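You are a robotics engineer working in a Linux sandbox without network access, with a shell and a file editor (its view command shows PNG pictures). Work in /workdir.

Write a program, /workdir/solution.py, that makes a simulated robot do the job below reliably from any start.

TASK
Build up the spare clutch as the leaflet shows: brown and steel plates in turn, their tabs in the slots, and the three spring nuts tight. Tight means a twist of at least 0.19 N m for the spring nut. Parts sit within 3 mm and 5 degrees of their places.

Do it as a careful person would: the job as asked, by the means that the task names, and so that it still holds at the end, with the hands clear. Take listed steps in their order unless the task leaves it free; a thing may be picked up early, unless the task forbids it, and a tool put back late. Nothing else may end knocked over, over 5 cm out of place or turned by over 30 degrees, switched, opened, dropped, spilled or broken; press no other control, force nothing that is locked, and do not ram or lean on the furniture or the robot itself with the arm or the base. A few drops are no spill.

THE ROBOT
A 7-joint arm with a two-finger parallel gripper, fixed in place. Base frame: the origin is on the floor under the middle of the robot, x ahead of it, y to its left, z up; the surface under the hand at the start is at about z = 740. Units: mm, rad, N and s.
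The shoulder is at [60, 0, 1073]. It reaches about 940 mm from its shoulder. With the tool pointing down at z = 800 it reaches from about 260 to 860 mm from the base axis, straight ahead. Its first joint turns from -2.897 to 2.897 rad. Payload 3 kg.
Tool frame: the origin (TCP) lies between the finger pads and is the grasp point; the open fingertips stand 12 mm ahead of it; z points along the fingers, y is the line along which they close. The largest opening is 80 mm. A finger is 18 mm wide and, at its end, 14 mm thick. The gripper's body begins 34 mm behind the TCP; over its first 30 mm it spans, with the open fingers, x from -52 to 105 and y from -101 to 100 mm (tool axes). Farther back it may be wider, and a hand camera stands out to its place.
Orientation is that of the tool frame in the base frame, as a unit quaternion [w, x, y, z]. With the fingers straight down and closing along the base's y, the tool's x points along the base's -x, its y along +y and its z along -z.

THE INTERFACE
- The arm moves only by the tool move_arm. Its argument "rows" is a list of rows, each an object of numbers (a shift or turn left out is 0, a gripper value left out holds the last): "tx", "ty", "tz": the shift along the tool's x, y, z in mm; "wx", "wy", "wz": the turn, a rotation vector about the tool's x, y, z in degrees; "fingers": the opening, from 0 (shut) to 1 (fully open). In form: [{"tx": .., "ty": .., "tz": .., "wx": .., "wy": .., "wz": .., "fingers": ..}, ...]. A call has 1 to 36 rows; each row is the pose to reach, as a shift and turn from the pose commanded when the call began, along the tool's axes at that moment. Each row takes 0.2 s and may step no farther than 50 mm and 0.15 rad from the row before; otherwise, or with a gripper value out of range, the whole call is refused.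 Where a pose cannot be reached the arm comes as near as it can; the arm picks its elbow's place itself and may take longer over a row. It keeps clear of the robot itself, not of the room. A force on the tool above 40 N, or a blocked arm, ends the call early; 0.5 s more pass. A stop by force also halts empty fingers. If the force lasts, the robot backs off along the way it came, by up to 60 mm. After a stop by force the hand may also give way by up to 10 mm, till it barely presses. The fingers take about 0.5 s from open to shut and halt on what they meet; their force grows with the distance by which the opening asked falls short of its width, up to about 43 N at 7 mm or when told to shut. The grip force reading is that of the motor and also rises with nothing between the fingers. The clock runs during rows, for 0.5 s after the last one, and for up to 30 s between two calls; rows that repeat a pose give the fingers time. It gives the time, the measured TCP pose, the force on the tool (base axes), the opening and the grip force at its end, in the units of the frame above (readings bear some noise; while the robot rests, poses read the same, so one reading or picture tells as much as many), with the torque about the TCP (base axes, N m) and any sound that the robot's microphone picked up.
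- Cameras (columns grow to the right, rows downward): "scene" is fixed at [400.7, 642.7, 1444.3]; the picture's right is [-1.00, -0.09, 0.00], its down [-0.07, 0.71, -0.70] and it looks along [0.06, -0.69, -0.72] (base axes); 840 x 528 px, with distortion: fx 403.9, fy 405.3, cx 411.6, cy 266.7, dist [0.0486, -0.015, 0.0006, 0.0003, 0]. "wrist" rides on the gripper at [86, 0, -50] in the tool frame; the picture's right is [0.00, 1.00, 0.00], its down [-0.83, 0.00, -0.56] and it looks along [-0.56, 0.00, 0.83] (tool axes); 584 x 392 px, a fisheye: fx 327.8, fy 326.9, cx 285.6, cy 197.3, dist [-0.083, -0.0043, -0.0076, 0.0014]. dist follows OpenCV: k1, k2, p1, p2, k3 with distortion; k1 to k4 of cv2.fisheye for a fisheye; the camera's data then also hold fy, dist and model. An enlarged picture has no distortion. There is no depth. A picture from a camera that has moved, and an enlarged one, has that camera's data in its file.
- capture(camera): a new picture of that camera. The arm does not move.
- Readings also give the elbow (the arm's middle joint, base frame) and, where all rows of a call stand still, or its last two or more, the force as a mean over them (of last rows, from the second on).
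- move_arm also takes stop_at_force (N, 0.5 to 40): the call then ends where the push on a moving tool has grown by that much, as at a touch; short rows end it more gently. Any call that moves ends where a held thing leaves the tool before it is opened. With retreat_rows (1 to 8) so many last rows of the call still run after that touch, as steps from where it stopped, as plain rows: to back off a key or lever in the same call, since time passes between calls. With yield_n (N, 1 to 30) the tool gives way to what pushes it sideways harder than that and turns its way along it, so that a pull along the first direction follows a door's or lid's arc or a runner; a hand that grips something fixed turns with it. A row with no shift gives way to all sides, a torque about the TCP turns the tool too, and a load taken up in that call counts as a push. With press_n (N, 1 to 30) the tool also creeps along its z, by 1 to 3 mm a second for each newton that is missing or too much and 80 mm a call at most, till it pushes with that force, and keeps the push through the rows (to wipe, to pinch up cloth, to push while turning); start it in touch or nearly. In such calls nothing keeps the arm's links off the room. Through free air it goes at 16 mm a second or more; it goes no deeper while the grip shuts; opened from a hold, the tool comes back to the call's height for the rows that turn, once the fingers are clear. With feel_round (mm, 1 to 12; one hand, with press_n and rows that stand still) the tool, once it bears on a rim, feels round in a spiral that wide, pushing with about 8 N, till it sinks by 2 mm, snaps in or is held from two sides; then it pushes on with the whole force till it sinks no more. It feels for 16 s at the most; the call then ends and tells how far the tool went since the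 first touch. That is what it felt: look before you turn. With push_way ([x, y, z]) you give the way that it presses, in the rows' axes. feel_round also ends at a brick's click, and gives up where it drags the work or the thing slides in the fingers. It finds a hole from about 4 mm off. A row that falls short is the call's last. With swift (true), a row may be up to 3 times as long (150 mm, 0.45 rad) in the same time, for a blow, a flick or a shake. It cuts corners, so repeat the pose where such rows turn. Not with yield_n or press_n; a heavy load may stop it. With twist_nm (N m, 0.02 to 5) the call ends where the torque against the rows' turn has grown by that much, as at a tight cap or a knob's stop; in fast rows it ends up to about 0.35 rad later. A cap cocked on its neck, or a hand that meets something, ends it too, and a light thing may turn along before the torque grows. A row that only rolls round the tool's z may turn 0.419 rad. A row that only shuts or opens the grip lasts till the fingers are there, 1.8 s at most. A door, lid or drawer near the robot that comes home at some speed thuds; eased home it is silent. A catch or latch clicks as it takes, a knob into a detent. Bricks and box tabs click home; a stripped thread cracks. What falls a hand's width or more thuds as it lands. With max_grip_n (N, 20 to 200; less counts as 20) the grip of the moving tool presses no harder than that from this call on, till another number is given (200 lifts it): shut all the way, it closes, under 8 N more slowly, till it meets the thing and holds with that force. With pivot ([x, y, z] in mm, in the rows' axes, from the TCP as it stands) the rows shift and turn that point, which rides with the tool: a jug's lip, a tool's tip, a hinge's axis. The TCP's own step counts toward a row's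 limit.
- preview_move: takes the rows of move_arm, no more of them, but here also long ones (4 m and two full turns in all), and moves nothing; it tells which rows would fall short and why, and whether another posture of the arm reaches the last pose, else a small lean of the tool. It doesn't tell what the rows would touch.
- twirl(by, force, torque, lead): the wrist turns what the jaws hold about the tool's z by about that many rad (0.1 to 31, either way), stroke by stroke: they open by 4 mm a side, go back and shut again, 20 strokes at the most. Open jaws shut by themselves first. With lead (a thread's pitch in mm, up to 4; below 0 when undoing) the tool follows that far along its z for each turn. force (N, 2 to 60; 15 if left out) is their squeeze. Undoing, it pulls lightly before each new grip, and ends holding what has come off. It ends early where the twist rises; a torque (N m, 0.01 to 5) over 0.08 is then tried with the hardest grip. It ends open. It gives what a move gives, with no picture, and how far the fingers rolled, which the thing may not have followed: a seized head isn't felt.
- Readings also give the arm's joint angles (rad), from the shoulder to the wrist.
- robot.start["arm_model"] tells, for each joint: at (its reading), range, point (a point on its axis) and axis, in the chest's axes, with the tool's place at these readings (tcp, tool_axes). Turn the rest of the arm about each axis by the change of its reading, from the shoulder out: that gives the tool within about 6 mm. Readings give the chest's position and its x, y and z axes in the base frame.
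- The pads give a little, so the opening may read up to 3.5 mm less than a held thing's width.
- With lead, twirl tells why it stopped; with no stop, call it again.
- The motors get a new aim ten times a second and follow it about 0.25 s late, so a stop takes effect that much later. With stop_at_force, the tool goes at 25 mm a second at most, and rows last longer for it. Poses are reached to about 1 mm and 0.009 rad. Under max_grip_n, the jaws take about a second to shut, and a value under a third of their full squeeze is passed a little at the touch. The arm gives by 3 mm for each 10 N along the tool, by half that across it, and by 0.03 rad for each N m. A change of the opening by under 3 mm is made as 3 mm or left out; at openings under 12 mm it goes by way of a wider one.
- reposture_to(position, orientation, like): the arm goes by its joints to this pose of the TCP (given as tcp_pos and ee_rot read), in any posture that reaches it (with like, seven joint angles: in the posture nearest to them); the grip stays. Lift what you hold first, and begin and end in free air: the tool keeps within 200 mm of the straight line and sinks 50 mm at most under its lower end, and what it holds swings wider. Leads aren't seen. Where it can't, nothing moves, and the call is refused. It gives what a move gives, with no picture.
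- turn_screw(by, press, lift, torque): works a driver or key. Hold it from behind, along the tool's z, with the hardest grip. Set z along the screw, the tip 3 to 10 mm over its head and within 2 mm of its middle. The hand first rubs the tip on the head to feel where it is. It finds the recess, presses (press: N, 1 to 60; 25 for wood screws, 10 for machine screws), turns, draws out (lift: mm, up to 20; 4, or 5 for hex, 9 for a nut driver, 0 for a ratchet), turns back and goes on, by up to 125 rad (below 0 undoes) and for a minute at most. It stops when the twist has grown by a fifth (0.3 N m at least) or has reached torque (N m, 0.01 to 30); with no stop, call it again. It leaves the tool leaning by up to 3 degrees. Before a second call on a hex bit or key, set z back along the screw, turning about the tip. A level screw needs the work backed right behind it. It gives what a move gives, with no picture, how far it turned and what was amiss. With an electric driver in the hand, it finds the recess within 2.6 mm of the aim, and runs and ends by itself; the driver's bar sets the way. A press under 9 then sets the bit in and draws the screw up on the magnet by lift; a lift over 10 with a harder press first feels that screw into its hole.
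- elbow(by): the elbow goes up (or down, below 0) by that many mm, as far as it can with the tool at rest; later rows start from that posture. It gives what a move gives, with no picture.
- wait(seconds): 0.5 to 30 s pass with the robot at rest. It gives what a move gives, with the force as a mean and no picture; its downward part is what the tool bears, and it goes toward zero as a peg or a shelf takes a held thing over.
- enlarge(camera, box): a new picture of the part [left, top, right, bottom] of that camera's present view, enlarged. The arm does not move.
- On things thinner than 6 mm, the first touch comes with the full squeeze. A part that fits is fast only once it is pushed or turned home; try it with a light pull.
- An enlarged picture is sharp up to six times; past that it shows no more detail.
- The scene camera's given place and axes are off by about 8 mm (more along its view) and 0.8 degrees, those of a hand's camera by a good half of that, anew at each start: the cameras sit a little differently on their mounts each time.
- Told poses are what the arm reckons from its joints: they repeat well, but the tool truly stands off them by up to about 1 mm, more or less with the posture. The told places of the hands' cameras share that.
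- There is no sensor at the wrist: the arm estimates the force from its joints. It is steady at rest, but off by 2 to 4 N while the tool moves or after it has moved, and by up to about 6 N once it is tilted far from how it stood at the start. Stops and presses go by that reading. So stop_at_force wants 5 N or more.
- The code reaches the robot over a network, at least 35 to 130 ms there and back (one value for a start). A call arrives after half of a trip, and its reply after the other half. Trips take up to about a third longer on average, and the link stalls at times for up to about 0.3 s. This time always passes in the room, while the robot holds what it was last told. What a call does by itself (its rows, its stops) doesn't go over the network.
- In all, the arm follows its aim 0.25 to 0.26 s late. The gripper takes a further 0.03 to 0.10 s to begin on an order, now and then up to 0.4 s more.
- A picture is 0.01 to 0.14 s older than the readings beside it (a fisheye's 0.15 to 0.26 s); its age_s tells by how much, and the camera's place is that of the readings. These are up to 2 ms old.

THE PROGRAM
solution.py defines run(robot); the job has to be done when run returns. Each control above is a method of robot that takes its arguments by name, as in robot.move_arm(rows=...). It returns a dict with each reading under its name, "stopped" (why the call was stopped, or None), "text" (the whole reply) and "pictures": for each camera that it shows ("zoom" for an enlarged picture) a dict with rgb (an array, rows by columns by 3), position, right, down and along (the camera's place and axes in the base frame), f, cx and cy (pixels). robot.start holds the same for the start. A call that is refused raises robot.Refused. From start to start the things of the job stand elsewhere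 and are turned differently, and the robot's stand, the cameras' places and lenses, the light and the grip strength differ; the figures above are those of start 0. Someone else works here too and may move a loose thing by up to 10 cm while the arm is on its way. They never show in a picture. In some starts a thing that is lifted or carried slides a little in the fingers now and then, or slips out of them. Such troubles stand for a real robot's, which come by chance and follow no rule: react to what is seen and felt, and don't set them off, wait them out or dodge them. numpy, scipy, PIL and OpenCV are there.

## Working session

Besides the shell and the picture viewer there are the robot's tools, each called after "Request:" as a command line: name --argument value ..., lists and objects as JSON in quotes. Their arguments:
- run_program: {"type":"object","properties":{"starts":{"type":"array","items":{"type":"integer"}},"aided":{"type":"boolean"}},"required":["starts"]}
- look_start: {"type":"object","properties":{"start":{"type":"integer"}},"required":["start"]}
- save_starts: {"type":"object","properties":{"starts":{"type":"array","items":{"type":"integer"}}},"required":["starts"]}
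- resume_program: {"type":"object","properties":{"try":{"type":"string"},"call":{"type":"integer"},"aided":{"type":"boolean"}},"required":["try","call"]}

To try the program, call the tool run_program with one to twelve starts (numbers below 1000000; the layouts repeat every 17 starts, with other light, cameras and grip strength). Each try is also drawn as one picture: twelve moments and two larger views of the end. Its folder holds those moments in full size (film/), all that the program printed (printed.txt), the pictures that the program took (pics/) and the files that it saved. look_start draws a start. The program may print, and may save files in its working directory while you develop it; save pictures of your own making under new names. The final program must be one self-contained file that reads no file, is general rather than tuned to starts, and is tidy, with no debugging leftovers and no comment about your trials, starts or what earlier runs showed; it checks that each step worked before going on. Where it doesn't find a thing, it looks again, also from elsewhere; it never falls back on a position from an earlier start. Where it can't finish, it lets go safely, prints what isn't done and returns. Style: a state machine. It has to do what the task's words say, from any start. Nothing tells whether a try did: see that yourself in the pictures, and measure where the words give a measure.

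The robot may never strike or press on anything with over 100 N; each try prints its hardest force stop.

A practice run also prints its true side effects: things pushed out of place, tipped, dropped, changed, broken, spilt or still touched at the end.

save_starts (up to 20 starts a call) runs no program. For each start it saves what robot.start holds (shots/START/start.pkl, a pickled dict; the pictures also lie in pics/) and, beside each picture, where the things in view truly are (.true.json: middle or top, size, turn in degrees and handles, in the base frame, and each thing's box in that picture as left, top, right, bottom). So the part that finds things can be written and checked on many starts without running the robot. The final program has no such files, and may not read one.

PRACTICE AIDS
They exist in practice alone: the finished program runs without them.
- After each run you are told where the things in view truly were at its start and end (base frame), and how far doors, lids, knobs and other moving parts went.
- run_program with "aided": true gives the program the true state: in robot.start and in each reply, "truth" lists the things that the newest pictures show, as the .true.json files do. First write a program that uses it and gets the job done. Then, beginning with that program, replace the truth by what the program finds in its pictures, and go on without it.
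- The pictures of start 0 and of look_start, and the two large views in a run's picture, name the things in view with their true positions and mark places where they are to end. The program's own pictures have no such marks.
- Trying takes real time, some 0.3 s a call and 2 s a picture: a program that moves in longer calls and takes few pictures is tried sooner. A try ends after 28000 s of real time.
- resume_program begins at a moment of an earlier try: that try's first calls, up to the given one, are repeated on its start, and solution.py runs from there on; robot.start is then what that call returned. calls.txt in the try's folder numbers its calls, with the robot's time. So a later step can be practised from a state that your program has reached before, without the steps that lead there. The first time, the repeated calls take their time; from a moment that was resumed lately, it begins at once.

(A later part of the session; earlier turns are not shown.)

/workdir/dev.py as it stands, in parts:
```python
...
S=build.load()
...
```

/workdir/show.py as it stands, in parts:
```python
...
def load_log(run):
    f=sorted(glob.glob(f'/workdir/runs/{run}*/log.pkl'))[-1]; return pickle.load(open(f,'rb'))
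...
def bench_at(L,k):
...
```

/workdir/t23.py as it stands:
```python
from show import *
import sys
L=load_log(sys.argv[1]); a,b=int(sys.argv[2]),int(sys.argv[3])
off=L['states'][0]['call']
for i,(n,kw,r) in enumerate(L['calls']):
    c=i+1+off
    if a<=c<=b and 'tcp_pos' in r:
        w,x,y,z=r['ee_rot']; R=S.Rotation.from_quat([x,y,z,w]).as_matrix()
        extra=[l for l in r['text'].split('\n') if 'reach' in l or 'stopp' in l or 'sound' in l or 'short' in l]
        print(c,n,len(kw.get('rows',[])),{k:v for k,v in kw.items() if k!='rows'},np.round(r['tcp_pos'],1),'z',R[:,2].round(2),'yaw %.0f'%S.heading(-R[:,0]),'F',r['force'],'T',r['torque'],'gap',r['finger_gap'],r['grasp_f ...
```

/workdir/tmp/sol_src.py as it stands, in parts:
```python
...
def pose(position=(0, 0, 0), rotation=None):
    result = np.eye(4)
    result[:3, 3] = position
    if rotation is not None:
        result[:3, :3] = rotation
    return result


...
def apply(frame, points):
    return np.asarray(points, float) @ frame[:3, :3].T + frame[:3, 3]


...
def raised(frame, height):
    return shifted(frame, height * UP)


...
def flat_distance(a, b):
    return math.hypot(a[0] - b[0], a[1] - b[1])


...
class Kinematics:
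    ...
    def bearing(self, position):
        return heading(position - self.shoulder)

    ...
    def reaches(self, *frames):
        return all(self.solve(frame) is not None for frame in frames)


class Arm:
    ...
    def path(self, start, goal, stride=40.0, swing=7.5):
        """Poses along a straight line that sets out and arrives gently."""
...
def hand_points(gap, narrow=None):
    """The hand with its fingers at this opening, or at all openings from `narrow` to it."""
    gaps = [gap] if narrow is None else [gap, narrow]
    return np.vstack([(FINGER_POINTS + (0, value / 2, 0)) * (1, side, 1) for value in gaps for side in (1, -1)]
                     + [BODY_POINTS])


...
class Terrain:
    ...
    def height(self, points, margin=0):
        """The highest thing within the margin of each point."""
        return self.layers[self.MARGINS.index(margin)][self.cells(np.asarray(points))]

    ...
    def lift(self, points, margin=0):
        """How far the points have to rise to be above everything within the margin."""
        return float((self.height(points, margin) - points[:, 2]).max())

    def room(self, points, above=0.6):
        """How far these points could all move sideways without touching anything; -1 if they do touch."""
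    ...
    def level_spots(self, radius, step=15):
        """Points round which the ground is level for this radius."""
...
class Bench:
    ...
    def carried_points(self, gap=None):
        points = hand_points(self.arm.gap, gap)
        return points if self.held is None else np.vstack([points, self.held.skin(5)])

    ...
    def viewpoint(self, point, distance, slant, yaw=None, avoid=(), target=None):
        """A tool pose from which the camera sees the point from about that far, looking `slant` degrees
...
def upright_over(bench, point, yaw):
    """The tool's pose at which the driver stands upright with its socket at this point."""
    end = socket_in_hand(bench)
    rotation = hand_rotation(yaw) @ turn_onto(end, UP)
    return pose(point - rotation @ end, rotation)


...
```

```bash
cd /workdir; cat > t28.py <<'E'
from show import *
import itertools, collections
L=load_log('044_start116'); b,part=bench_at(L,41)
print(b.arm.pose.round(2), part.position)
terrain,points=b.terrain(),b.carried_points()
c=S.apply(b.arm.pose,points); i=np.argmax(terrain.height(c,16)-c[:,2]); print(round(terrain.lift(c,16)),c[i].round(),points[i].round())
goal=b.viewpoint(part.position,200,20,target=part); print(goal.round(2))
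for f in b.arm.path(b.arm.pose,goal,30.): 
    c=S.apply(f,points); i=np.argmax(terrain.height(c,16)-c[:,2]); print(f[:3,3].round(),round(terrain.lift(c,16)),c[i].round(),points[i].round())
print(b.table.frame.round(2),b.table.half,b.leaflet.frame.round(2))
L=load_log('044_start106'); b,part=bench_at(L,148)
terrain=b.terrain(); C=collections.Counter()
for spot in terrain.level_spots(30):
    reach,inset=S.flat_distance(spot,b.arm.kinematics.shoulder),b.table.inset(spot)
    if 350<reach<760 and inset>60:
        r=[]
        for swing in (30,60,90,120,150,180):
            tool=S.raised(S.upright_over(b,spot,b.bearing(spot)+swing),30)
            r.append('%d%s'%(terrain.room(S.apply(tool,S.hand_points(32.))),'R' if b.reaches(tool) else '-'))
        C[(int(reach//50*50),inset>140,' '.join(r))]+=1
for k in sorted(C): print(k,C[k])
E
python3 t28.py; grep -n "def inset" -A8 src/50_layout.py; grep -n "def look_over" -B1 -A22 src/*.py | cut -d- -f3- | cut -c1-200
```

```text
[[ -0.83  -0.5   -0.25 631.1 ]
 [ -0.48   0.87  -0.15 332.3 ]
 [  0.29  -0.01  -0.96 951.3 ]
 [  0.     0.     0.     1.  ]] [559.15 266.45 756.57]
1784 [ 709.  475. 1216.] [ -54.   84. -294.]
[[ -0.88  -0.47  -0.03 563.92]
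 [ -0.47   0.88  -0.02 273.1 ]
 [  0.03   0.    -1.   896.06]
 [  0.     0.     0.     1.  ]]
[623. 325. 944.] -181 [606. 365. 930.] [-9. 44. 12.]
[606. 310. 931.] -159 [626. 275. 918.] [ -3. -40.  12.]
[589. 295. 917.] -144 [615. 264. 904.] [ -9. -40.  12.]
[572. 281. 903.] -131 [598. 249. 890.] [ -9. -40.  12.]
[564. 273. 896.] -124 [590. 242. 884.] [ -9. -40.  12.]
[[   1.      0.      0.    603.63]
 [  -0.      1.      0.   -105.86]
 [   0.      0.      1.    739.75]
 [   0.      0.      0.      1.  ]] [337.59 590.38] [[   1.      0.03   -0.    722.38]
 [  -0.03    1.      0.   -104.62]
 [   0.     -0.      1.    739.94]
 [   0.      0.      0.      1.  ]]
(450, np.False_, '16R 16R 16R 16R 16R 16R') 16
(500, np.False_, '16R 16R 16R 16R 16R 16R') 45
(550, np.False_, '16R 16R -1R -1R -1R 16R') 2
(550, np.False_, '16R 16R 16R -1R 16R 16R') 2
(550, np.False_, '16R 16R 16R 16R 16R 16R') 30
(600, np.False_, '16R -1R -1R -1R -1R -1-') 2
(600, np.False_, '16R 16R -1R -1R -1R -1-') 1
(600, np.False_, '16R 16R -1R -1R -1R -1R') 2
(600, np.False_, '16R 16R -1R -1R -1R 16-') 4
(600, np.False_, '16R 16R -1R -1R -1R 16R') 9
(600, np.False_, '16R 16R 16R -1R 16R 16R') 2
(600, np.False_, '16R 16R 16R 16R 16R 16R') 4
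(650, np.False_, '-1R -1R -1R -1R -1- -1-') 8
(650, np.False_, '16R -1R -1R -1R -1- -1-') 4
(650, np.False_, '16R 16R -1R -1R -1- -1-') 1
(650, np.False_, '16R 16R -1R -1R -1R -1-') 1
(650, np.False_, '16R 16R -1R -1R -1R 16-') 1
(650, np.False_, '16R 16R 16R 16R -1- -1-') 2
(650, np.True_, '16R -1R -1R -1R -1- -1-') 1
(650, np.True_, '16R 16R -1R -1R -1- -1-') 1
(650, np.True_, '16R 16R -1R -1R -1- 16-') 6
(650, np.True_, '16R 16R -1R -1R -1R 16-') 1
(700, np.False_, '-1R -1R -1R -1- -1- -1-') 10
(700, np.False_, '-1R -1R -1R -1R -1- -1-') 4
(700, np.False_, '16R -1R -1R -1- -1- -1-') 2
(700, np.False_, '16R -1R -1R -1R -1- -1-') 1
(700, np.False_, '16R 16R -1R -1- -1- -1-') 2
(700, np.False_, '16R 16R 16R -1- -1- -1-') 7
(700, np.False_, '16R 16R 16R 16- -1- -1-') 4
(700, np.False_, '16R 16R 16R 16R -1- -1-') 1
(700, np.True_, '16R -1R -1R -1R -1- -1-') 1
(700, np.True_, '16R 16R 16R 16- 16- 16-') 3
(700, np.True_, '16R 16R 16R 16R 16- 16-') 1
(750, np.False_, '-1R -1R -1R -1- -1- -1-') 3
(750, np.False_, '16R 16R -1R -1- -1- -1-') 1
(750, np.False_, '16R 16R 16R -1- -1- -1-') 2
(750, np.False_, '16R 16R 16R 16- -1- -1-') 1
14:    def inset(self, points):
15-        """How far within the table's edges these points lie."""
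16-        return (self.half - np.abs(apply(inverse(self.frame), points)[..., :2])).min(axis=-1)
17-
18-
19-def disc(radius):
20-    return np.uint8(np.hypot(*np.mgrid[-radius:radius + 1, -radius:radius + 1]) < radius + 0.3)
21-
22-

src/65_setup.py:97:def look_over(bench, points):
    """Pictures from above of the table round these points, or as near them as the hand can come."""
    views = []
    for point in points:
        for inward in (0, 50, 100):
            aim = point + inward * unit((bench.arm.kinematics.shoulder - point) * (1, 1, 0))
            aim[2] = min(bench.terrain().height(aim), bench.table.height + 60)
            try:
                frame = bench.viewpoint(aim, 270, 5)
            except Setback:
                continue
            bench.travel(frame, FULL_GAP)
            views.append(bench.eye.zoom(aim, 125 + inward / 2))
            break
    return views


def missing(bench):
    """How many things of each shape are not known to be anywhere."""
    known = bench.loose + bench.fitted + [bench.held] * (bench.held is not None)
    return collections.Counter([DRIVER] + [step.shape for step in STEPS]) - collections.Counter(t.shape for t in known)
```

```bash
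cd /workdir; awk '/right_driver/{f=1} f' runs/044_start112/printed.txt | grep -v "^          " | head -42 | cut -c1-170; python3 t23.py 044_start112 672 682 | cut -c1-210;  python3 t23.py 044_start112 726 730 x | cut -c1-210; grep -h "hangs\|righted" runs/044_start1{04,05,07,08,09,13,14}/printed.txt | cut -c1-100
```

```text
[121] right_driver step 13 call 574 t 1314 cpu 137
    #124 hanging nut driver v154 q 0.85 [642.   -3.4 924.5] tilt 42.3 yaw -45.3 
      hangs [137.1   0.9 151.7] swing 42.1 gap 32.6 [ 1.28  0.21 -1.23  2.19  0.25  0.9  -2.45]
    #125 hanging nut driver v155 q 0.81 [738.2  92.2 894.7] tilt 0.3 yaw -52.2 
      hangs [137.1   0.9 151.7] swing 42.1 gap 32.6 [-0.11  0.87  0.14  1.02  0.46  1.73 -2.26]
      righted [-2.55  0.24  4.47] [738.86  91.32 749.13] [739.2  91.9 953.4]
    #126 hanging nut driver v156 q 0.78 [750.5  79.1 883.5] tilt 10.9 yaw -52.3 
      hangs [ 39.5  -3.6 203.4] swing 11.0 gap 31.6 [ 0.16  0.51 -0.03  1.61  0.02  1.02 -2.11]
[122] tighten step 13 call 585 t 1340 cpu 141
    #127 socket socket v157 q 0.79 [516.  330.9 864.3] tilt 0.6 yaw -18.8 
      socket [ 38.69  -2.06 200.57] gap 31.6
    #128 basket basket v158 q 0.87 [538.7 326.9 784.5] tilt 0.0 yaw 135.6 
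      touch [-0.39  0.01 -1.7 ]
      touch [-0.4  -0.24  0.67]
      touch [-0.26 -0.01  1.1 ]
      touch [ 0.62 -0.86  0.62]
      touch [0.22 0.1  0.79]
      touch [ 0.33 -0.16  0.7 ]
      touch [-0.71  0.41  1.09]
      touch [-0.82 -0.07  0.5 ]
      touch [-0.32 -0.11  0.89]
      touch [0.2  0.15 0.71]
Setback: the socket does not sink over the nut.
[123] recover step 13 call 650 t 1440 cpu 143
[124] tighten step 13 call 652 t 1443 cpu 143
    #129 socket socket v159 q 0.75 [518.4 331.8 864.8] tilt 0.5 yaw -19.2 
      socket [ 39.86  -1.56 202.89] gap 31.6
    #130 basket basket v160 q 0.74 [537.9 327.7 784.6] tilt 0.0 yaw 134.8 
      touch [-0.35 -0.02  0.93]
      touch [ 0.76 -0.28  1.2 ]
      touch [-0.91  0.21  0.73]
      touch [-0.29 -0.31  9.7 ]
      twists [0.4  1.18 1.04] idle -0.13 gap 31.6
[125] tighten step 13 call 682 t 1492 cpu 144
    #131 socket socket v161 q 0.78 [543.6 306.7 864.5] tilt 0.2 yaw -22.6 
      socket [ 39.49  -1.35 202.52] gap 31.6
    #132 basket basket v162 q 0.82 [538.5 328.1 784.5] tilt 0.0 yaw 134.4 
      touch [-0.52 -0.37  0.72]
      touch [-0.62  0.04  0.7 ]
      twists [0.16 0.21 0.22 0.03 0.12 0.44 0.49] idle -0.04 gap 31.6
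[126] tighten step 13 call 717 t 1540 cpu 145
    #133 socket socket v163 q 0.74 [555.5 342.3 864.5] tilt 0.5 yaw -20.3 
672 move_arm 5 {} [ 516.5  334.4 1039.4] z [-0.12  0.14 -0.98] yaw 128 F [-2.3, 1.3, 0.2] T [-0.2, -0.19, -0.38] gap 31.6 35.6 J [ 0.33  0.1   0.26  2.03  0.18  1.04 -1.74] 
673 move_arm 11 {'stop_at_force': 7.0} [ 516.8  334.7 1034.9] z [-0.12  0.14 -0.98] yaw 128 F [-1.4, -0.3, 1.8] T [-0.12, -0.14, -0.04] gap 31.6 36.5 J [ 0.33  0.11  0.26  2.04  0.18  1.03 -1.74] 
674 move_arm 6 {} [ 516.6  334.7 1041.4] z [-0.12  0.14 -0.98] yaw 128 F [-0.9, 0.4, -1.4] T [-0.1, -0.27, -0.16] gap 31.6 36.5 J [ 0.33  0.1   0.26  2.03  0.18  1.05 -1.74] 
675 move_arm 5 {} [ 515.6  335.2 1040. ] z [-0.12  0.14 -0.98] yaw 128 F [-1.4, 0.6, -1.0] T [-0.1, -0.4, -0.19] gap 31.6 36.6 J [ 0.33  0.1   0.26  2.03  0.18  1.04 -1.74] 
676 move_arm 11 {'stop_at_force': 7.0} [ 516.2  335.2 1026. ] z [-0.12  0.14 -0.98] yaw 128 F [-1.8, 0.3, 1.4] T [-0.17, -0.23, 0.08] gap 31.6 36.5 J [ 0.33  0.12  0.26  2.05  0.18  1.01 -1.74] 
677 move_arm 3 {'press_n': 6.0} [ 516.4  335.2 1026. ] z [-0.12  0.14 -0.98] yaw 128 F [-2.0, 0.1, 5.2] T [-0.19, -0.16, 0.09] gap 31.6 36.8 J [ 0.33  0.12  0.26  2.05  0.18  1.01 -1.74] 
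678 move_arm 3 {} [ 516.4  334.9 1025.9] z [-0.11  0.15 -0.98] yaw 125 F [-0.7, -1.9, 4.4] T [-0.09, -0.25, 0.27] gap 31.6 36.3 J [ 0.33  0.11  0.26  2.06  0.19  1.   -1.69] 
679 move_arm 3 {} [ 516.5  334.3 1025.5] z [-0.1   0.16 -0.98] yaw 122 F [0.1, -2.7, 5.1] T [-0.08, 0.12, 1.05] gap 31.6 36.5 J [ 0.33  0.11  0.26  2.07  0.19  0.98 -1.65] 
680 move_arm 3 {} [ 516.6  334.4 1025.5] z [-0.09  0.16 -0.98] yaw 118 F [-2.2, -2.4, 4.7] T [-0.16, -0.07, 0.91] gap 31.6 36.3 J [ 0.33  0.1   0.26  2.08  0.2   0.96 -1.58] 
681 move_arm 3 {} [ 516.3  335.1 1025.8] z [-0.1   0.16 -0.98] yaw 120 F [-2.1, 0.9, 4.5] T [-0.21, -0.1, -0.35] gap 31.6 36.8 J [ 0.33  0.1   0.26  2.07  0.19  0.97 -1.61] 
682 move_arm 11 {} [ 515.7  335.4 1048.7] z [-0.1   0.16 -0.98] yaw 120 F [-2.2, 0.8, -1.3] T [-0.22, -0.23, -0.27] gap 31.6 37.0 J [ 0.33  0.08  0.26  2.04  0.2   1.03 -1.61] 
726 move_arm 3 {} [ 554.3  343.4 1055.6] z [-0.16  0.11 -0.98] yaw 142 F [-1.4, 1.2, 0.4] T [-0.15, -0.28, -0.13] gap 31.6 36.6 J [ 0.29  0.22  0.29  1.82  0.13  1.18 -1.96] []
727 move_arm 7 {} [ 554.4  343.6 1042.2] z [-0.16  0.11 -0.98] yaw 142 F [-2.2, 0.0, -0.1] T [0.03, -0.35, -0.04] gap 31.6 36.8 J [ 0.29  0.24  0.29  1.84  0.13  1.15 -1.96] []
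728 move_arm 5 {} [ 554.4  345.2 1040. ] z [-0.16  0.11 -0.98] yaw 142 F [-2.2, 1.0, 0.8] T [-0.17, -0.33, 0.0] gap 31.6 36.4 J [ 0.29  0.24  0.29  1.84  0.12  1.15 -1.96] []
729 move_arm 11 {'stop_at_force': 7.0} [ 553.9  345.  1025.9] z [-0.16  0.11 -0.98] yaw 142 F [-2.4, -0.2, 5.9] T [-0.17, -0.01, 0.06] gap 31.6 36.3 J [ 0.29  0.26  0.29  1.86  0.12  1.12 -1.96] []
730 wait 0 {'seconds': 0.5} [ 553.9  345.  1025.9] z [-0.16  0.11 -0.98] yaw 142 F [-2.4, -0.2, 5.9] T [-0.19, -0.02, 0.06] gap 31.6 36.8 J [ 0.29  0.26  0.29  1.86  0.12  1.12 -1.96] []
      hangs [138.3   0.4 149.6] swing 42.7 gap 32.6 [ 0.54  0.24 -0.34  1.98  0.09  0.93 -2.2 ]
      hangs [135.7   0.4 152. ] swing 41.7 gap 32.6 [ 0.1   0.86 -0.2   1.03  0.69  1.79 -2.36]
      righted [-2.18  2.44  4.26] [733.73 108.36 748.1 ] [734.  108.8 952. ]
      hangs [ 32.4  -3.6 204.3] swing 9.0 gap 31.6 [ 0.5   0.54 -0.41  1.62  0.24  1.03 -2.24]
      hangs [134.3  -2.5 157.3] swing 40.5 gap 32.5 [ 0.33  0.04  0.14  2.23 -0.02  0.87 -1.86]
      hangs [130.6  -2.5 164.3] swing 38.5 gap 32.5 [ 0.08  0.54  0.13  1.54  0.46  1.55 -2.37]
      righted [-0.77 -0.05  2.81] [628.95 208.36 748.2 ] [628.5 208.5 955.8]
      hangs [  3.7   0.  213.6] swing 1.0 gap 31.3 [ 0.32  0.28  0.03  1.96 -0.01  0.9  -2.09]
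      hangs [138.9   0.8 150.1] swing 42.8 gap 32.7 [ 2.52  0.3  -2.    2.42  0.36  0.88 -2.1 ]
      hangs [132.8   0.8 159.5] swing 39.8 gap 32.7 [ 0.17  0.38  0.03  1.8   0.53  1.51 -2.46]
      righted [0.59 0.92 4.65] [570.56 203.18 748.31] [570.3 203.7 953.8]
      hangs [ 10.9  -1.8 208.2] swing 3.0 gap 31.3 [ 0.39  0.12 -0.01  2.19  0.    0.82 -2.09]
      hangs [133.3  -2.1 157.4] swing 40.3 gap 32.6 [ 1.66 -0.56 -1.26  2.44 -0.64  0.99 -1.54]
      hangs [123.8  -2.2 168.7] swing 36.3 gap 32.6 [ 0.48  0.92  0.34  0.98  0.29  1.7  -2.2 ]
      righted [-2.44 -0.23  3.68] [529.41 509.64 739.88] [528.3 510.  947.4]
      hangs [  7.5   1.9 213.4] swing 2.0 gap 31.5 [ 0.68  0.55  0.18  1.58 -0.11  1.02 -2.03]
      hangs [136.6  -0.  155.6] swing 41.3 gap 33.0 [-0.12  0.1  -0.37  2.16  0.05  0.88 -2.06]
      hangs [174.   -1.9 112.8] swing 57.1 gap 29.1 [ 0.45  0.05 -0.74  2.24  0.05  0.87 -1.78]
      hangs [172.   -1.9 115.8] swing 56.1 gap 29.1 [ 0.09  0.76 -0.32  1.31  0.84  1.92 -2.49]
      righted [-1.31  0.53 -0.02] [670.63  58.76 739.22] [670.3  59.  944. ]
      hangs [ 54.6  -1.8 203.6] swing 15.0 gap 29.1 [ 0.68  0.38 -0.63  1.93  0.27  0.92 -2.27]
      hangs [ 47.4  -1.8 205.4] swing 13.0 gap 29.1 [ 0.55  0.44 -0.58  1.78  0.48  1.21 -2.42]
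      righted [-2.97 -0.38  7.02] [670.63  58.76 739.22] [670.9  59.8 942.7]
      hangs [  0.    0.  209.5] swing 0.0 gap 29.1 [ 0.69  0.39 -0.64  1.94  0.28  0.91 -2.28]
      hangs [139.1   1.9 149.5] swing 42.9 gap 33.0 [ 1.23  0.11 -1.77  2.31  0.14  0.85 -2.2 ]
      hangs [139.1   1.9 149.5] swing 42.9 gap 33.0 [-0.52  0.72  0.24  1.32  0.42  1.6  -2.31]
      righted [-1.22  1.05  4.9 ] [ 697.22 -116.31  739.83] [ 697.5 -115.8  945.4]
      hangs [  0.   -5.5 208.5] swing 0.0 gap 32.6 [-0.26  0.41  0.09  1.8  -0.04  0.93 -2.08]
      hangs [139.9  -0.6 152.1] swing 42.6 gap 32.8 [ 0.71 -0.98 -1.2   2.58 -0.95  1.26 -1.39]
      hangs [137.2  -0.6 154.5] swing 41.6 gap 32.8 [-0.3   0.67  0.36  1.41  0.36  1.57 -2.28]
      righted [-0.16  0.73  4.77] [685.69  84.25 739.78] [685.5  84.8 947.7]
      hangs [ -7.5  -7.5 213.7] swing -2.0 gap 31.6 [-0.06  0.37  0.22  1.87 -0.1   0.92 -2.03]
```

```bash
cd /workdir; awk '/^\[9[89]\]/{f=1} /^\[104\]/{f=0} f' runs/044_start104/printed.txt | cut -c1-170; awk '/^\[12[678]\]/{f=1} /^\[137\]/{f=0} f' runs/044_start113/printed.txt | cut -c1-170
```

```text
[98] plan_part step 11 call 415 t 1000 cpu 151
[99] pick_to_fit step 11 call 415 t 1000 cpu 151
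    #98 pregrasp nut v129 q 0.79 [590.2 188.9 748.7] tilt 0.1 yaw 19.6 
   grip nut gap 9.2 of 10.0 slant 0 tilt 1 short 0.2
[100] fit step 11 call 421 t 1015 cpu 151
      to seat: off 215.81 askew 53.57 drop 0.0 entry 7.7
    #99 held nut v130 q 0.64 [628.5 393.4 854.2] tilt 6.9 yaw 72.9 
      moved in hand [ 1.36 -0.06  0.51] [0.  7.2 0. ] gap 9.2
    #100 basket basket v131 q 0.73 [624.2 416.3 783.3] tilt 0.1 yaw 133.1 
      to seat: off 23.27 askew 6.92 drop 0.0 entry 7.7
    #101 held nut v132 q 0.66 [628.8 394.4 830.8] tilt 0.9 yaw 72.9 
      moved in hand [ 0.41 -0.03 -0.22] [0.  0.9 0.1] gap 9.2
      to seat: off 0.55 askew 0.91 drop 0.0 entry 7.7
      seated short by 6.3 [-1.2  0.2 -0.2] True
Setback: the nut caught on its way to its seat.
[101] recover step 11 call 428 t 1025 cpu 152
[102] fit step 11 call 430 t 1028 cpu 152
      to seat: off 15.93 askew 15.31 drop 0.0 entry 7.7
    #102 held nut v133 q 0.67 [629.1 394.5 854.5] tilt 0.2 yaw 57.7 
      moved in hand [ 0.46 -0.02 -0.3 ] [0.1 0.1 0.1] gap 9.2
    #103 basket basket v134 q 0.76 [624.2 416.5 783.2] tilt 0.1 yaw 133.2 
      to seat: off 23.24 askew 0.55 drop 0.0 entry 7.7
    #104 held nut v135 q 0.65 [628.5 394.7 831.4] tilt 0.0 yaw 58.0 
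      moved in hand [ 0.44 -0.05 -0.35] [-0.1  0.   0.2] gap 9.2
      to seat: off 0.46 askew 0.14 drop 0.0 entry 7.7
      seated short by 7.1 [-0.8  1.2  0.4] True
Setback: the nut caught on its way to its seat.
[103] recover step 11 call 437 t 1036 cpu 153
[126] inspect step 12 call 540 t 1216 cpu 165
    #120 inspect nut v158 q 0.74 [ 773.2 -460.2  740.4] tilt 0.1 yaw 9.3 
[127] plan_part step 12 call 544 t 1227 cpu 168
[128] pick_to_fit step 12 call 544 t 1227 cpu 182
    #121 pregrasp nut v159 q 0.87 [ 772.9 -461.2  740.2] tilt 0.1 yaw 9.5 
   grip nut gap 9.2 of 10.0 slant 30 tilt 30 short 0.0
[129] fit step 12 call 550 t 1254 cpu 182
      to seat: off 449.27 askew 27.07 drop 0.0 entry 7.7
    #122 held nut v160 q 0.74 [604.3 -50.1 854.2] tilt 0.9 yaw 36.1 
      moved in hand [-1.58 -0.3   1.1 ] [ 0.6  0.  -0.2] gap 9.2
    #123 basket basket v161 q 0.66 [580.3 -48.3 784. ] tilt 0.0 yaw 81.5 
      to seat: off 22.93 askew 0.97 drop 0.0 entry 7.7
    #124 held nut v162 q 0.72 [603.5 -51.  831.2] tilt 0.3 yaw 36.4 
      moved in hand [-1.36 -0.02  1.36] [0.2 0.1 0.1] gap 9.2
      to seat: off 0.32 askew 0.34 drop 0.0 entry 7.7
      seated short by 6.2 [-1.1 -1.2 -1.5] True
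Setback: the nut caught on its way to its seat.
[130] recover step 12 call 557 t 1266 cpu 183
[131] fit step 12 call 559 t 1268 cpu 183
      to seat: off 15.38 askew 15.44 drop 0.0 entry 7.7
    #125 held nut v163 q 0.72 [603.5 -50.9 855. ] tilt 0.7 yaw 21.5 
      moved in hand [-1.11 -0.03  1.27] [ 0.3  0.2 -0. ] gap 9.2
    #126 basket basket v164 q 0.66 [580.2 -48.3 784.1] tilt 0.0 yaw 81.5 
      to seat: off 23.50 askew 0.74 drop 0.0 entry 7.7
    #127 held nut v165 q 0.69 [603.6 -51.4 831.3] tilt 0.2 yaw 21.2 
      moved in hand [-1.12 -0.04  1.09] [0.1 0.1 0.1] gap 9.2
      to seat: off 0.28 askew 0.35 drop 0.0 entry 7.7
      seated short by 4.8 [-3.   0.5  2.9] True
Setback: the nut caught on its way to its seat.
[132] recover step 12 call 566 t 1277 cpu 184
[133] fit step 12 call 568 t 1280 cpu 184
      to seat: off 15.78 askew 0.13 drop 0.0 entry 7.7
    #128 held nut v166 q 0.72 [603.8 -51.4 854.2] tilt 0.9 yaw 21.2 
      moved in hand [-1.36  0.07  1.27] [0.2 0.8 0.2] gap 9.2
    #129 basket basket v167 q 0.63 [580.1 -48.4 783.9] tilt 0.1 yaw 81.4 
      to seat: off 23.01 askew 0.92 drop 0.0 entry 7.7
    #130 held nut v168 q 0.66 [602.9 -51.1 832.1] tilt 0.3 yaw 21.3 
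      moved in hand [-1.1   0.03  1.11] [0.  0.  0.3] gap 9.2
      to seat: off 0.98 askew 0.30 drop 0.0 entry 7.7
      seated short by 4.9 [-2.2  0.2  3.5] True
Setback: the nut caught on its way to its seat.
[134] recover step 12 call 575 t 1288 cpu 184
[135] fit step 12 call 577 t 1290 cpu 184
      to seat: off 15.49 askew 0.22 drop 0.0 entry 7.7
    #131 held nut v169 q 0.69 [603.1 -51.3 854.6] tilt 1.0 yaw 21.1 
      moved in hand [-0.99  0.02  0.97] [-0.3  0.9  0.4] gap 9.2
    #132 basket basket v170 q 0.65 [580.4 -48.2 783.8] tilt 0.0 yaw 81.6 
      to seat: off 23.35 askew 1.07 drop 0.0 entry 7.7
    #133 held nut v171 q 0.69 [603.8 -51.6 831.1] tilt 0.5 yaw 21.4 
      moved in hand [-0.99 -0.01  0.97] [0.1 0.1 0.1] gap 9.2
      to seat: off 0.54 askew 0.48 drop 0.0 entry 7.7
      seated short by 0.4 [ 0.2 -0.5 -1.3] True
[136] check step 12 call 586 t 1302 cpu 185
    #134 basket basket v172 q 0.74 [580.5 -47.7 783.9] tilt 0.0 yaw 81.6 
    #135 check nut v173 q 0.72 [602.2 -51.  824. ] tilt 0.4 yaw 130.6 
      check off 0.14 askew 0.38 [-0.09  0.06  0.08]
[138] screw step 13 call 589 t 1305 cpu 186
    #136 basket basket v174 q 0.80 [580.3 -47.8 783.9] tilt 0.1 yaw 81.5 
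    #137 nut nut v175 q 0.79 [602.1 -51.  823.9] tilt 0.2 yaw 131.4 
      nut at [ 0.02 -0.04 40.  ] yaw 11.4
[140] screw step 13 call 610 t 1356 cpu 187
    #138 basket basket v176 q 0.80 [580.2 -48.2 783.8] tilt 0.0 yaw 81.6 
    #139 nut nut v177 q 0.81 [602.1 -51.1 820.9] tilt 0.3 yaw 132.6 
      nut at [ 0.24 -0.04 37.13] yaw 12.6
[142] screw step 13 call 631 t 1406 cpu 188
    #140 basket basket v178 q 0.79 [580.2 -48.2 784. ] tilt 0.1 yaw 81.3 
    #141 nut nut v179 q 0.76 [601.8 -51.6 818.9] tilt 0.1 yaw 133.0 
      nut at [-0.14  0.1  34.87] yaw 13.0
[144] screw step 13 call 648 t 1448 cpu 189
    #142 basket basket v180 q 0.79 [580.2 -48.  783.9] tilt 0.0 yaw 81.2 
    #143 nut nut v181 q 0.76 [602.  -51.3 817.8] tilt 0.3 yaw 123.2 
      nut at [ 0.02 -0.02 33.89] yaw 3.2
[146] inspect step 13 call 657 t 1467 cpu 190
    #144 inspect nut driver v183 q 0.63 [ 496.8 -352.7  762.3] tilt 87.7 yaw 0.2 
[147] plan_driver step 13 call 661 t 1478 cpu 196
[148] pick_driver step 13 call 661 t 1478 cpu 197
    #145 pregrasp nut driver v184 q 0.75 [ 497.  -353.   761.9] tilt 87.2 yaw -0.2 
   grip nut driver gap 33.0 of 31.8 slant 41 tilt 47 short 0.1
[149] right_driver step 13 call 667 t 1497 cpu 197
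    #146 hanging nut driver v185 q 0.77 [ 494.8 -323.4  925.5] tilt 43.3 yaw -90.8 
      hangs [139.1   1.9 149.5] swing 42.9 gap 33.0 [ 1.23  0.11 -1.77  2.31  0.14  0.85 -2.2 ]
    #147 hanging nut driver v186 q 0.78 [ 696.3 -116.7  884.1] tilt 0.3 yaw -70.4 
      hangs [139.1   1.9 149.5] swing 42.9 gap 33.0 [-0.52  0.72  0.24  1.32  0.42  1.6  -2.31]
      righted [-1.22  1.05  4.9 ] [ 697.22 -116.31  739.83] [ 697.5 -115.8  945.4]
    #148 hanging nut driver v187 q 0.60 [ 699.8 -114.4  871.8] tilt 1.9 yaw -70.2 
      hangs [  0.   -5.5 208.5] swing 0.0 gap 32.6 [-0.26  0.41  0.09  1.8  -0.04  0.93 -2.08]
[150] tighten step 13 call 678 t 1525 cpu 201
    #149 socket socket v188 q 0.66 [572.3 -27.7 863.7] tilt 0.2 yaw -58.1 
      socket [  0.42  -5.25 205.5 ] gap 32.6
    #150 basket basket v189 q 0.79 [579.5 -48.2 784. ] tilt 0.0 yaw 81.4 
      touch [0.61 0.24 0.03]
          5.0 [ 0.5 -0.2  0.8]
          10.0 [ 0.6 -0.6  0.8]
          15.0 [-0.4 -0.2  4.4]
          15.0 [-0.5  0.2  9.9]
          15.0 [-0.6  0.1  9.8]
      twists [0.14 0.14 0.34 0.22 0.36 0.4  0.38] idle -0.12 gap 32.6
[151] tighten step 13 call 704 t 1560 cpu 202
    #151 socket socket v190 q 0.68 [565.7 -65.1 864.7] tilt 0.1 yaw -62.7 
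      socket [ -0.96  -5.24 206.27] gap 32.3
    #152 basket basket v191 q 0.76 [579.7 -47.6 784. ] tilt 0.0 yaw 81.3 
      touch [ 0.21 -0.52  0.83]
          5.0 [-0.1  0.1  1.4]
          10.0 [-0.   0.2  3.9]
          10.0 [-0.   0.1  4.4]
          15.0 [ 0.  -0.7  9. ]
          15.0 [-0.2 -0.7 10. ]
      twists [0.16 0.25 0.26 0.4  0.39] idle -0.10 gap 32.3
[152] tighten step 13 call 728 t 1593 cpu 203
    #153 socket socket v192 q 0.71 [600.8 -53.4 863.8] tilt 0.5 yaw -60.9 
      socket [ -0.48  -5.01 206.24] gap 31.6
    #154 basket basket v193 q 0.77 [579.5 -47.9 784. ] tilt 0.0 yaw 81.2 
      touch [ 0.17 -0.5   0.94]
          5.0 [-0.4 -0.2  0.8]
          10.0 [-0.8 -0.1  0.8]
          15.0 [-1.  -0.1  0.8]
      touch [-0.35 -0.15  0.69]
          20.0 [-1.  -0.1  0.8]
      touch [-0.96 -0.05  1.4 ]
      touch [ 0.65 -0.01  0.4 ]
          25.0 [-0.1 -0.2  0.8]
          30.0 [-0.  -0.5  0.8]
          35.0 [-0.6 -0.3  0.8]
          40.0 [-0.1  0.4  3.8]
          40.0 [-0.5 -0.   8.1]
          40.0 [-0.5  0.1  9.9]
      twists [0.21 0.11 0.3  0.28 0.41 0.54] idle -0.07 gap 31.6
[153] lay_driver step 13 call 767 t 1648 cpu 204
   !! 768 move_arm stopped in row 13: the held thing left the tool; the commanded pose is now the measured one
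Setback: the arm stopped on its way: stopped in row 13: the held thing left the tool; the commanded pose is now the measured one.
[154] recover step 13 call 768 t 1651 cpu 204
[155] search step 13 call 770 t 1654 cpu 204
   stock nut (490,-200,757/85)
[156] search step 13 call 778 t 1669 cpu 214
[158] inspect step 13 call 778 t 1669 cpu 214
    #155 inspect nut driver v199 q 0.60 [ 490.1 -200.   760.4] tilt 87.2 yaw 10.6 
[159] plan_driver step 13 call 782 t 1687 cpu 220
      driver off 152.9 askew 10.9
[160] pick_driver step 13 call 782 t 1687 cpu 220
    #156 pregrasp nut driver v200 q 0.68 [ 489.8 -200.5  760.5] tilt 88.0 yaw 10.5 
   grip nut driver gap 32.0 of 31.8 slant 90 tilt 14 short 0.4
[161] lay_driver step 13 call 788 t 1708 cpu 220
      laid 180 0 short [ 0.4 -0.2  1.7] [-0.1 -0.7  0.2] True
[162] inspect step 13 call 792 t 1717 cpu 220
    #157 inspect nut driver v202 q 0.60 [ 497.1 -340.9  761.3] tilt 87.2 yaw -0.7 
[163] plan_driver step 13 call 796 t 1726 cpu 226
      driver off 11.9 askew 1.1
[164] finish step 13 call 796 t 1726 cpu 226
The clutch is built and its three nuts are tight; the nut driver is back in its place.
```

```bash
cd /workdir; ls; wc -l src/*; cat src/55_terrain.py
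```

```text
ba.py
build.py
dev.py
ed.py
exp
fitdev.py
geo.py
lib_dev.py
mk.py
mont.py
names.py
parts_dev.py
pfit.py
pics
runs
shots
show.py
solution.py
src
start0
summ.py
t1.py
t10.py
t11.py
t12.py
t13.py
t14.py
t15.py
t16.py
t17.py
t18.py
t19.py
t2.py
t23.py
t24.py
t25.py
t26.py
t27.py
t28.py
t3.py
t4.py
t5.py
t6.py
t7.py
t8.py
t9.py
tmp
truth.py
    96 src/10_geometry.py
   146 src/20_arm.py
   366 src/30_shapes.py
   281 src/40_vision.py
    47 src/45_calib.py
   100 src/50_layout.py
    91 src/52_parts.py
   105 src/55_terrain.py
    64 src/57_find.py
   105 src/60_bench.py
   145 src/65_setup.py
   255 src/70_plan.py
   248 src/80_hands.py
    73 src/85_nuts.py
   223 src/86_driver.py
   282 src/90_job.py
    64 src/95_dev.py
  2691 total
# ----------------------------------------------------------------------------------------------
# Keeping the hand clear
# ----------------------------------------------------------------------------------------------

def box_points(low, high, spacing):
    """Points on the faces of a box."""
    axes = [np.linspace(a, b, math.ceil((b - a) / spacing) + 1) for a, b in zip(low, high)]
    points = np.stack(np.meshgrid(*axes), axis=-1).reshape(-1, 3)
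    return points[((points == low) | (points == high)).any(axis=1)]


def finger_points():
    """One finger, with y counted from its pad."""
    points = np.vstack([box_points((-9, 0, -6), (9, 14.2, FINGERTIP), 2.0), box_points((-9, 0, -34), (9, 14.2, -6), 3.5)])
    flare = np.clip(-6.0 - points[:, 2], 0.0, 19.0) / 19.0
    return points * np.c_[1 + flare / 6, 1 + flare * 0.85, np.ones(len(points))]


def body_points():
    """The hand's body, its fittings, the camera and the wrist, all with some mm to spare."""
    camera = box_points((-18, -20, -33), (18, 20, 3), 5.0) @ turn(y=-34).T + (85, 0, -56)
    wrist = [arc(radius, z, count)[:, :3] for radius, count, levels in ((50, 40, range(-100, -165, -8)),
                                                                        (100, 60, range(-150, -300, -12)))
             for z in levels]
    return np.vstack([box_points((-23, -104, -45), (23, 104, -31), 4.0), box_points((-32, -104, -105), (32, 104, -45), 7.0),
                      box_points((-56, -20, -83), (-28, 20, -40), 4.0), box_points((28, -16, -96), (85, 16, -66), 6.0),
                      camera] + wrist)


FINGER_POINTS, BODY_POINTS = finger_points(), body_points()


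@functools.lru_cache(maxsize=32)
def hand_points(gap, narrow=None):
    """The hand with its fingers at this opening, or at all openings from `narrow` to it."""
    gaps = [gap] if narrow is None else [gap, narrow]
    return np.vstack([(FINGER_POINTS + (0, value / 2, 0)) * (1, side, 1) for value in gaps for side in (1, -1)]
                     + [BODY_POINTS])


HAND_CORNERS = hand_points(0.0)[spatial.ConvexHull(hand_points(0.0)).vertices]


class Terrain:
    """The height of everything over the table, in cells of a millimetre, with walls at its back and
    sides. Whatever is above it can rise straight up."""

    MARGINS = (0, 1, 2, 4, 8, 16)
    WALL_HEIGHT = 3000.0

    def __init__(self, table, things):
        self.frame = table.frame @ pose((-table.half[0] - 60, -table.half[1], 0))
        heights = np.full((int(2 * table.half[0]) + 60, int(2 * table.half[1])), table.height, np.float32)
        self.layers = [heights]
        for thing in things:
            points = thing.skin()
            np.maximum.at(heights, self.cells(points), points[:, 2].astype(np.float32))
        for step in np.diff(self.MARGINS):
            self.layers.append(cv2.dilate(self.layers[-1], disc(step)))
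        for layer in self.layers:
            layer[-8:] = layer[:, :8] = layer[:, -8:] = self.WALL_HEIGHT

    def cells(self, points):
        local = np.rint((points - self.frame[:3, 3]) @ self.frame[:3, :2]).astype(int)
        return tuple(np.moveaxis(np.clip(local, 0, np.array(self.layers[0].shape) - 1), -1, 0))

    def height(self, points, margin=0):
        """The highest thing within the margin of each point."""
        return self.layers[self.MARGINS.index(margin)][self.cells(np.asarray(points))]

    def buries(self, points):
        return points[..., 2] < self.height(points) - 0.8

    def lift(self, points, margin=0):
        """How far the points have to rise to be above everything within the margin."""
        return float((self.height(points, margin) - points[:, 2]).max())

    def room(self, points, above=0.6):
        """How far these points could all move sideways without touching anything; -1 if they do touch."""
        cells, room = self.cells(points), -1
        for margin, layer in zip(self.MARGINS, self.layers):
            if (points[:, 2] < layer[cells] + above).any():
                break
            room = margin
        return room

    def in_sight(self, eye, points):
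        """The share of the points that nothing hides from the eye."""
        rays = points[:, None] + unit(eye - points)[:, None] * np.arange(2.0, 130.0, 2.0)[:, None]
        return 1.0 - self.buries(rays).any(axis=1).mean()

    def level_spots(self, radius, step=15):
        """Points round which the ground is level for this radius."""
        kernel = disc(math.ceil(radius / step))
        heights = self.layers[self.MARGINS.index(8)][::step, ::step]
        rows, columns = np.nonzero(cv2.dilate(heights, kernel) - cv2.erode(heights, kernel) < 1.5)
        points = apply(self.frame, np.c_[step * rows, step * columns, np.zeros(len(rows))])
        return np.c_[points[:, :2], self.height(points)]


@functools.lru_cache(maxsize=4)
def terrain_of(table, *things):
    return Terrain(table, things)
```

```bash
cd /workdir; cat src/60_bench.py
```

```text
# ----------------------------------------------------------------------------------------------
# The bench: what is known of it, and moving and looking about on it
# ----------------------------------------------------------------------------------------------

CRUISE = 55.0           # the least height over the table of anything that moves from place to place
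LOW_CRUISE = 33.0       # the same with a small part in the hand, which would bounce and roll if it fell far


class Bench:
    def __init__(self, robot):
        self.robot = robot
        self.arm = Arm(robot)
        self.eye = Eye(robot, self.arm)
        self.reaches, self.bearing = self.arm.kinematics.reaches, self.arm.kinematics.bearing
        self.table = self.basket = self.leaflet = self.plate_board = self.spring_board = None
        self.loose = []         # the parts that lie about, and the nut driver
        self.fitted = []        # the parts in the basket, in the leaflet's order
        self.held = None        # the part in the hand, with its pose in the tool's frame
        self.held_width = 0.0

    def things(self):
        return [self.basket, self.leaflet, self.plate_board, self.spring_board] + self.loose + self.fitted

    def terrain(self, *without):
        return terrain_of(self.table, *(thing for thing in self.things() if thing not in without))

    def put_basket(self, frame):
        """Notes the basket's new pose; what is fitted goes with it."""
        move = frame @ inverse(self.basket.frame)
        self.basket, self.fitted = Thing(BASKET, frame), [Thing(thing.shape, move @ thing.frame) for thing in self.fitted]

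    def carried_points(self, gap=None):
        points = hand_points(self.arm.gap, gap)
        return points if self.held is None else np.vstack([points, self.held.skin(5)])

    def travel(self, goal, gap=None):
        """Rises clear, goes across low over whatever stands in the way, and comes down at the goal.
        Where the leaflet or a wall is in the way, it keeps to the table's front."""
        terrain, points, table = self.terrain(), self.carried_points(gap), self.table
        cruise = LOW_CRUISE if self.held is not None and is_small(self.held.shape) else CRUISE
        start, detour = self.arm.pose, []
        for frame in (start, goal):
            x, y, z = apply(inverse(table.frame), frame[:3, 3])
            inner = (min(x, -110.0), np.clip(y, 260 - table.half[1], table.half[1] - 260), z)
            detour.append(pose(apply(table.frame, inner), frame[:3, :3]))
        for route in ([goal], detour + [goal]):
            frames = [start]
            for stop in route:
                frames += self.arm.path(frames[-1], stop, 30.0)
            clouds = (apply(frame, points) for frame in frames)
            lifts = [max(terrain.lift(cloud, 16) + 10, table.height + cruise - cloud[:, 2].min()) for cloud in clouds]
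            if max(lifts) < 220:
                break
        else:
            raise Setback("there is no free way")
        heights = np.array([frame[2, 3] for frame in frames])
        apart = np.abs(np.subtract.outer(range(len(frames)), range(len(frames))))
        clear = (heights + lifts - 25.0 * np.maximum(apart - 1, 0)).max(axis=1)
        frames = [raised(frame, max(0.0, lift)) for frame, lift in zip(frames, clear - heights)]
        self.arm.run(self.arm.path(start, frames[0], 25.0) + frames[1:] + self.arm.path(frames[-1], goal, 25.0), gap)

    def unwind(self, most):
        """Brings the elbow back over the arm's line if the upper arm has turned by more than this many
        degrees. That is done high over the table, and well away from the shoulder."""
        arm, points, terrain = self.arm, self.carried_points(), self.terrain()
        if abs(math.degrees(arm.reply["joint angles"][2])) < most:
            return
        lift = self.table.height + 140 - apply(arm.pose, points)[:, 2].min()
        arm.send(arm.path(arm.pose, raised(arm.pose, max(0.0, lift)), 15.0))
        shoulder, (yaw, _) = arm.kinematics.shoulder * (1, 1, 0), arm.kinematics.split(arm.pose)
        for aside, reach in itertools.product((0, -10, 10, -20, 20, -30, 30), (630, 690)):
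            goal = pose(shoulder + polar(reach, self.bearing(arm.position) + aside, arm.position[2]), hand_rotation(yaw + aside))
            if terrain.lift(apply(goal, points), 16) < -50 and self.reaches(goal) and arm.reposture(goal):
                return

    def viewpoint(self, point, distance, slant, yaw=None, avoid=(), target=None):
        """A tool pose from which the camera sees the point from about that far, looking `slant` degrees
        off the vertical, near this yaw and well apart from the camera places to avoid."""
        terrain = self.terrain(target)
        hand = self.carried_points()
        spots = point + np.array([polar(5.0, angle) for angle in (0, 90, 180, 270)])
        yaw = self.bearing(point) if yaw is None else yaw
        options = []
        for swing, extra, stretch in itertools.product(range(-150, 181, 30), (0, 12, 24), (1.0, 1.25, 1.5)):
            rise = np.clip(34.0 - slant - extra, -6.0, 12.0)
            frame = self.eye.aimed_at(point, distance * stretch, yaw + swing, 34.0 - slant - extra - rise, rise)
            eye = apply(frame, self.eye.mount[:3, 3])
            sameness = sum(max(0.0, 36.0 - angle_between(eye - point, other - point)) for other in avoid)
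            options.append((abs(swing) / 60 + extra / 8 + 8 * (stretch - 1) + sameness / 4, frame, eye))
        best = (np.inf, None)
        for cost, frame, eye in sorted(options, key=lambda option: option[0]):
            if cost < best[0] and terrain.room(apply(frame, hand), 12.0) >= 8:
                cost += 12 * (1 - terrain.in_sight(eye, spots))
                if cost < best[0] and self.reaches(frame):
                    best = (cost, frame)
        if best[1] is None:
            raise Setback("there is no place to look from")
        return best[1]

    def look(self, point, radius, distance=150.0, slant=25.0, **options):
        """Goes where the camera sees the point well, and takes an enlarged picture."""
        self.travel(self.viewpoint(point, distance, slant, **options))
        return self.eye.zoom(point, radius)
```

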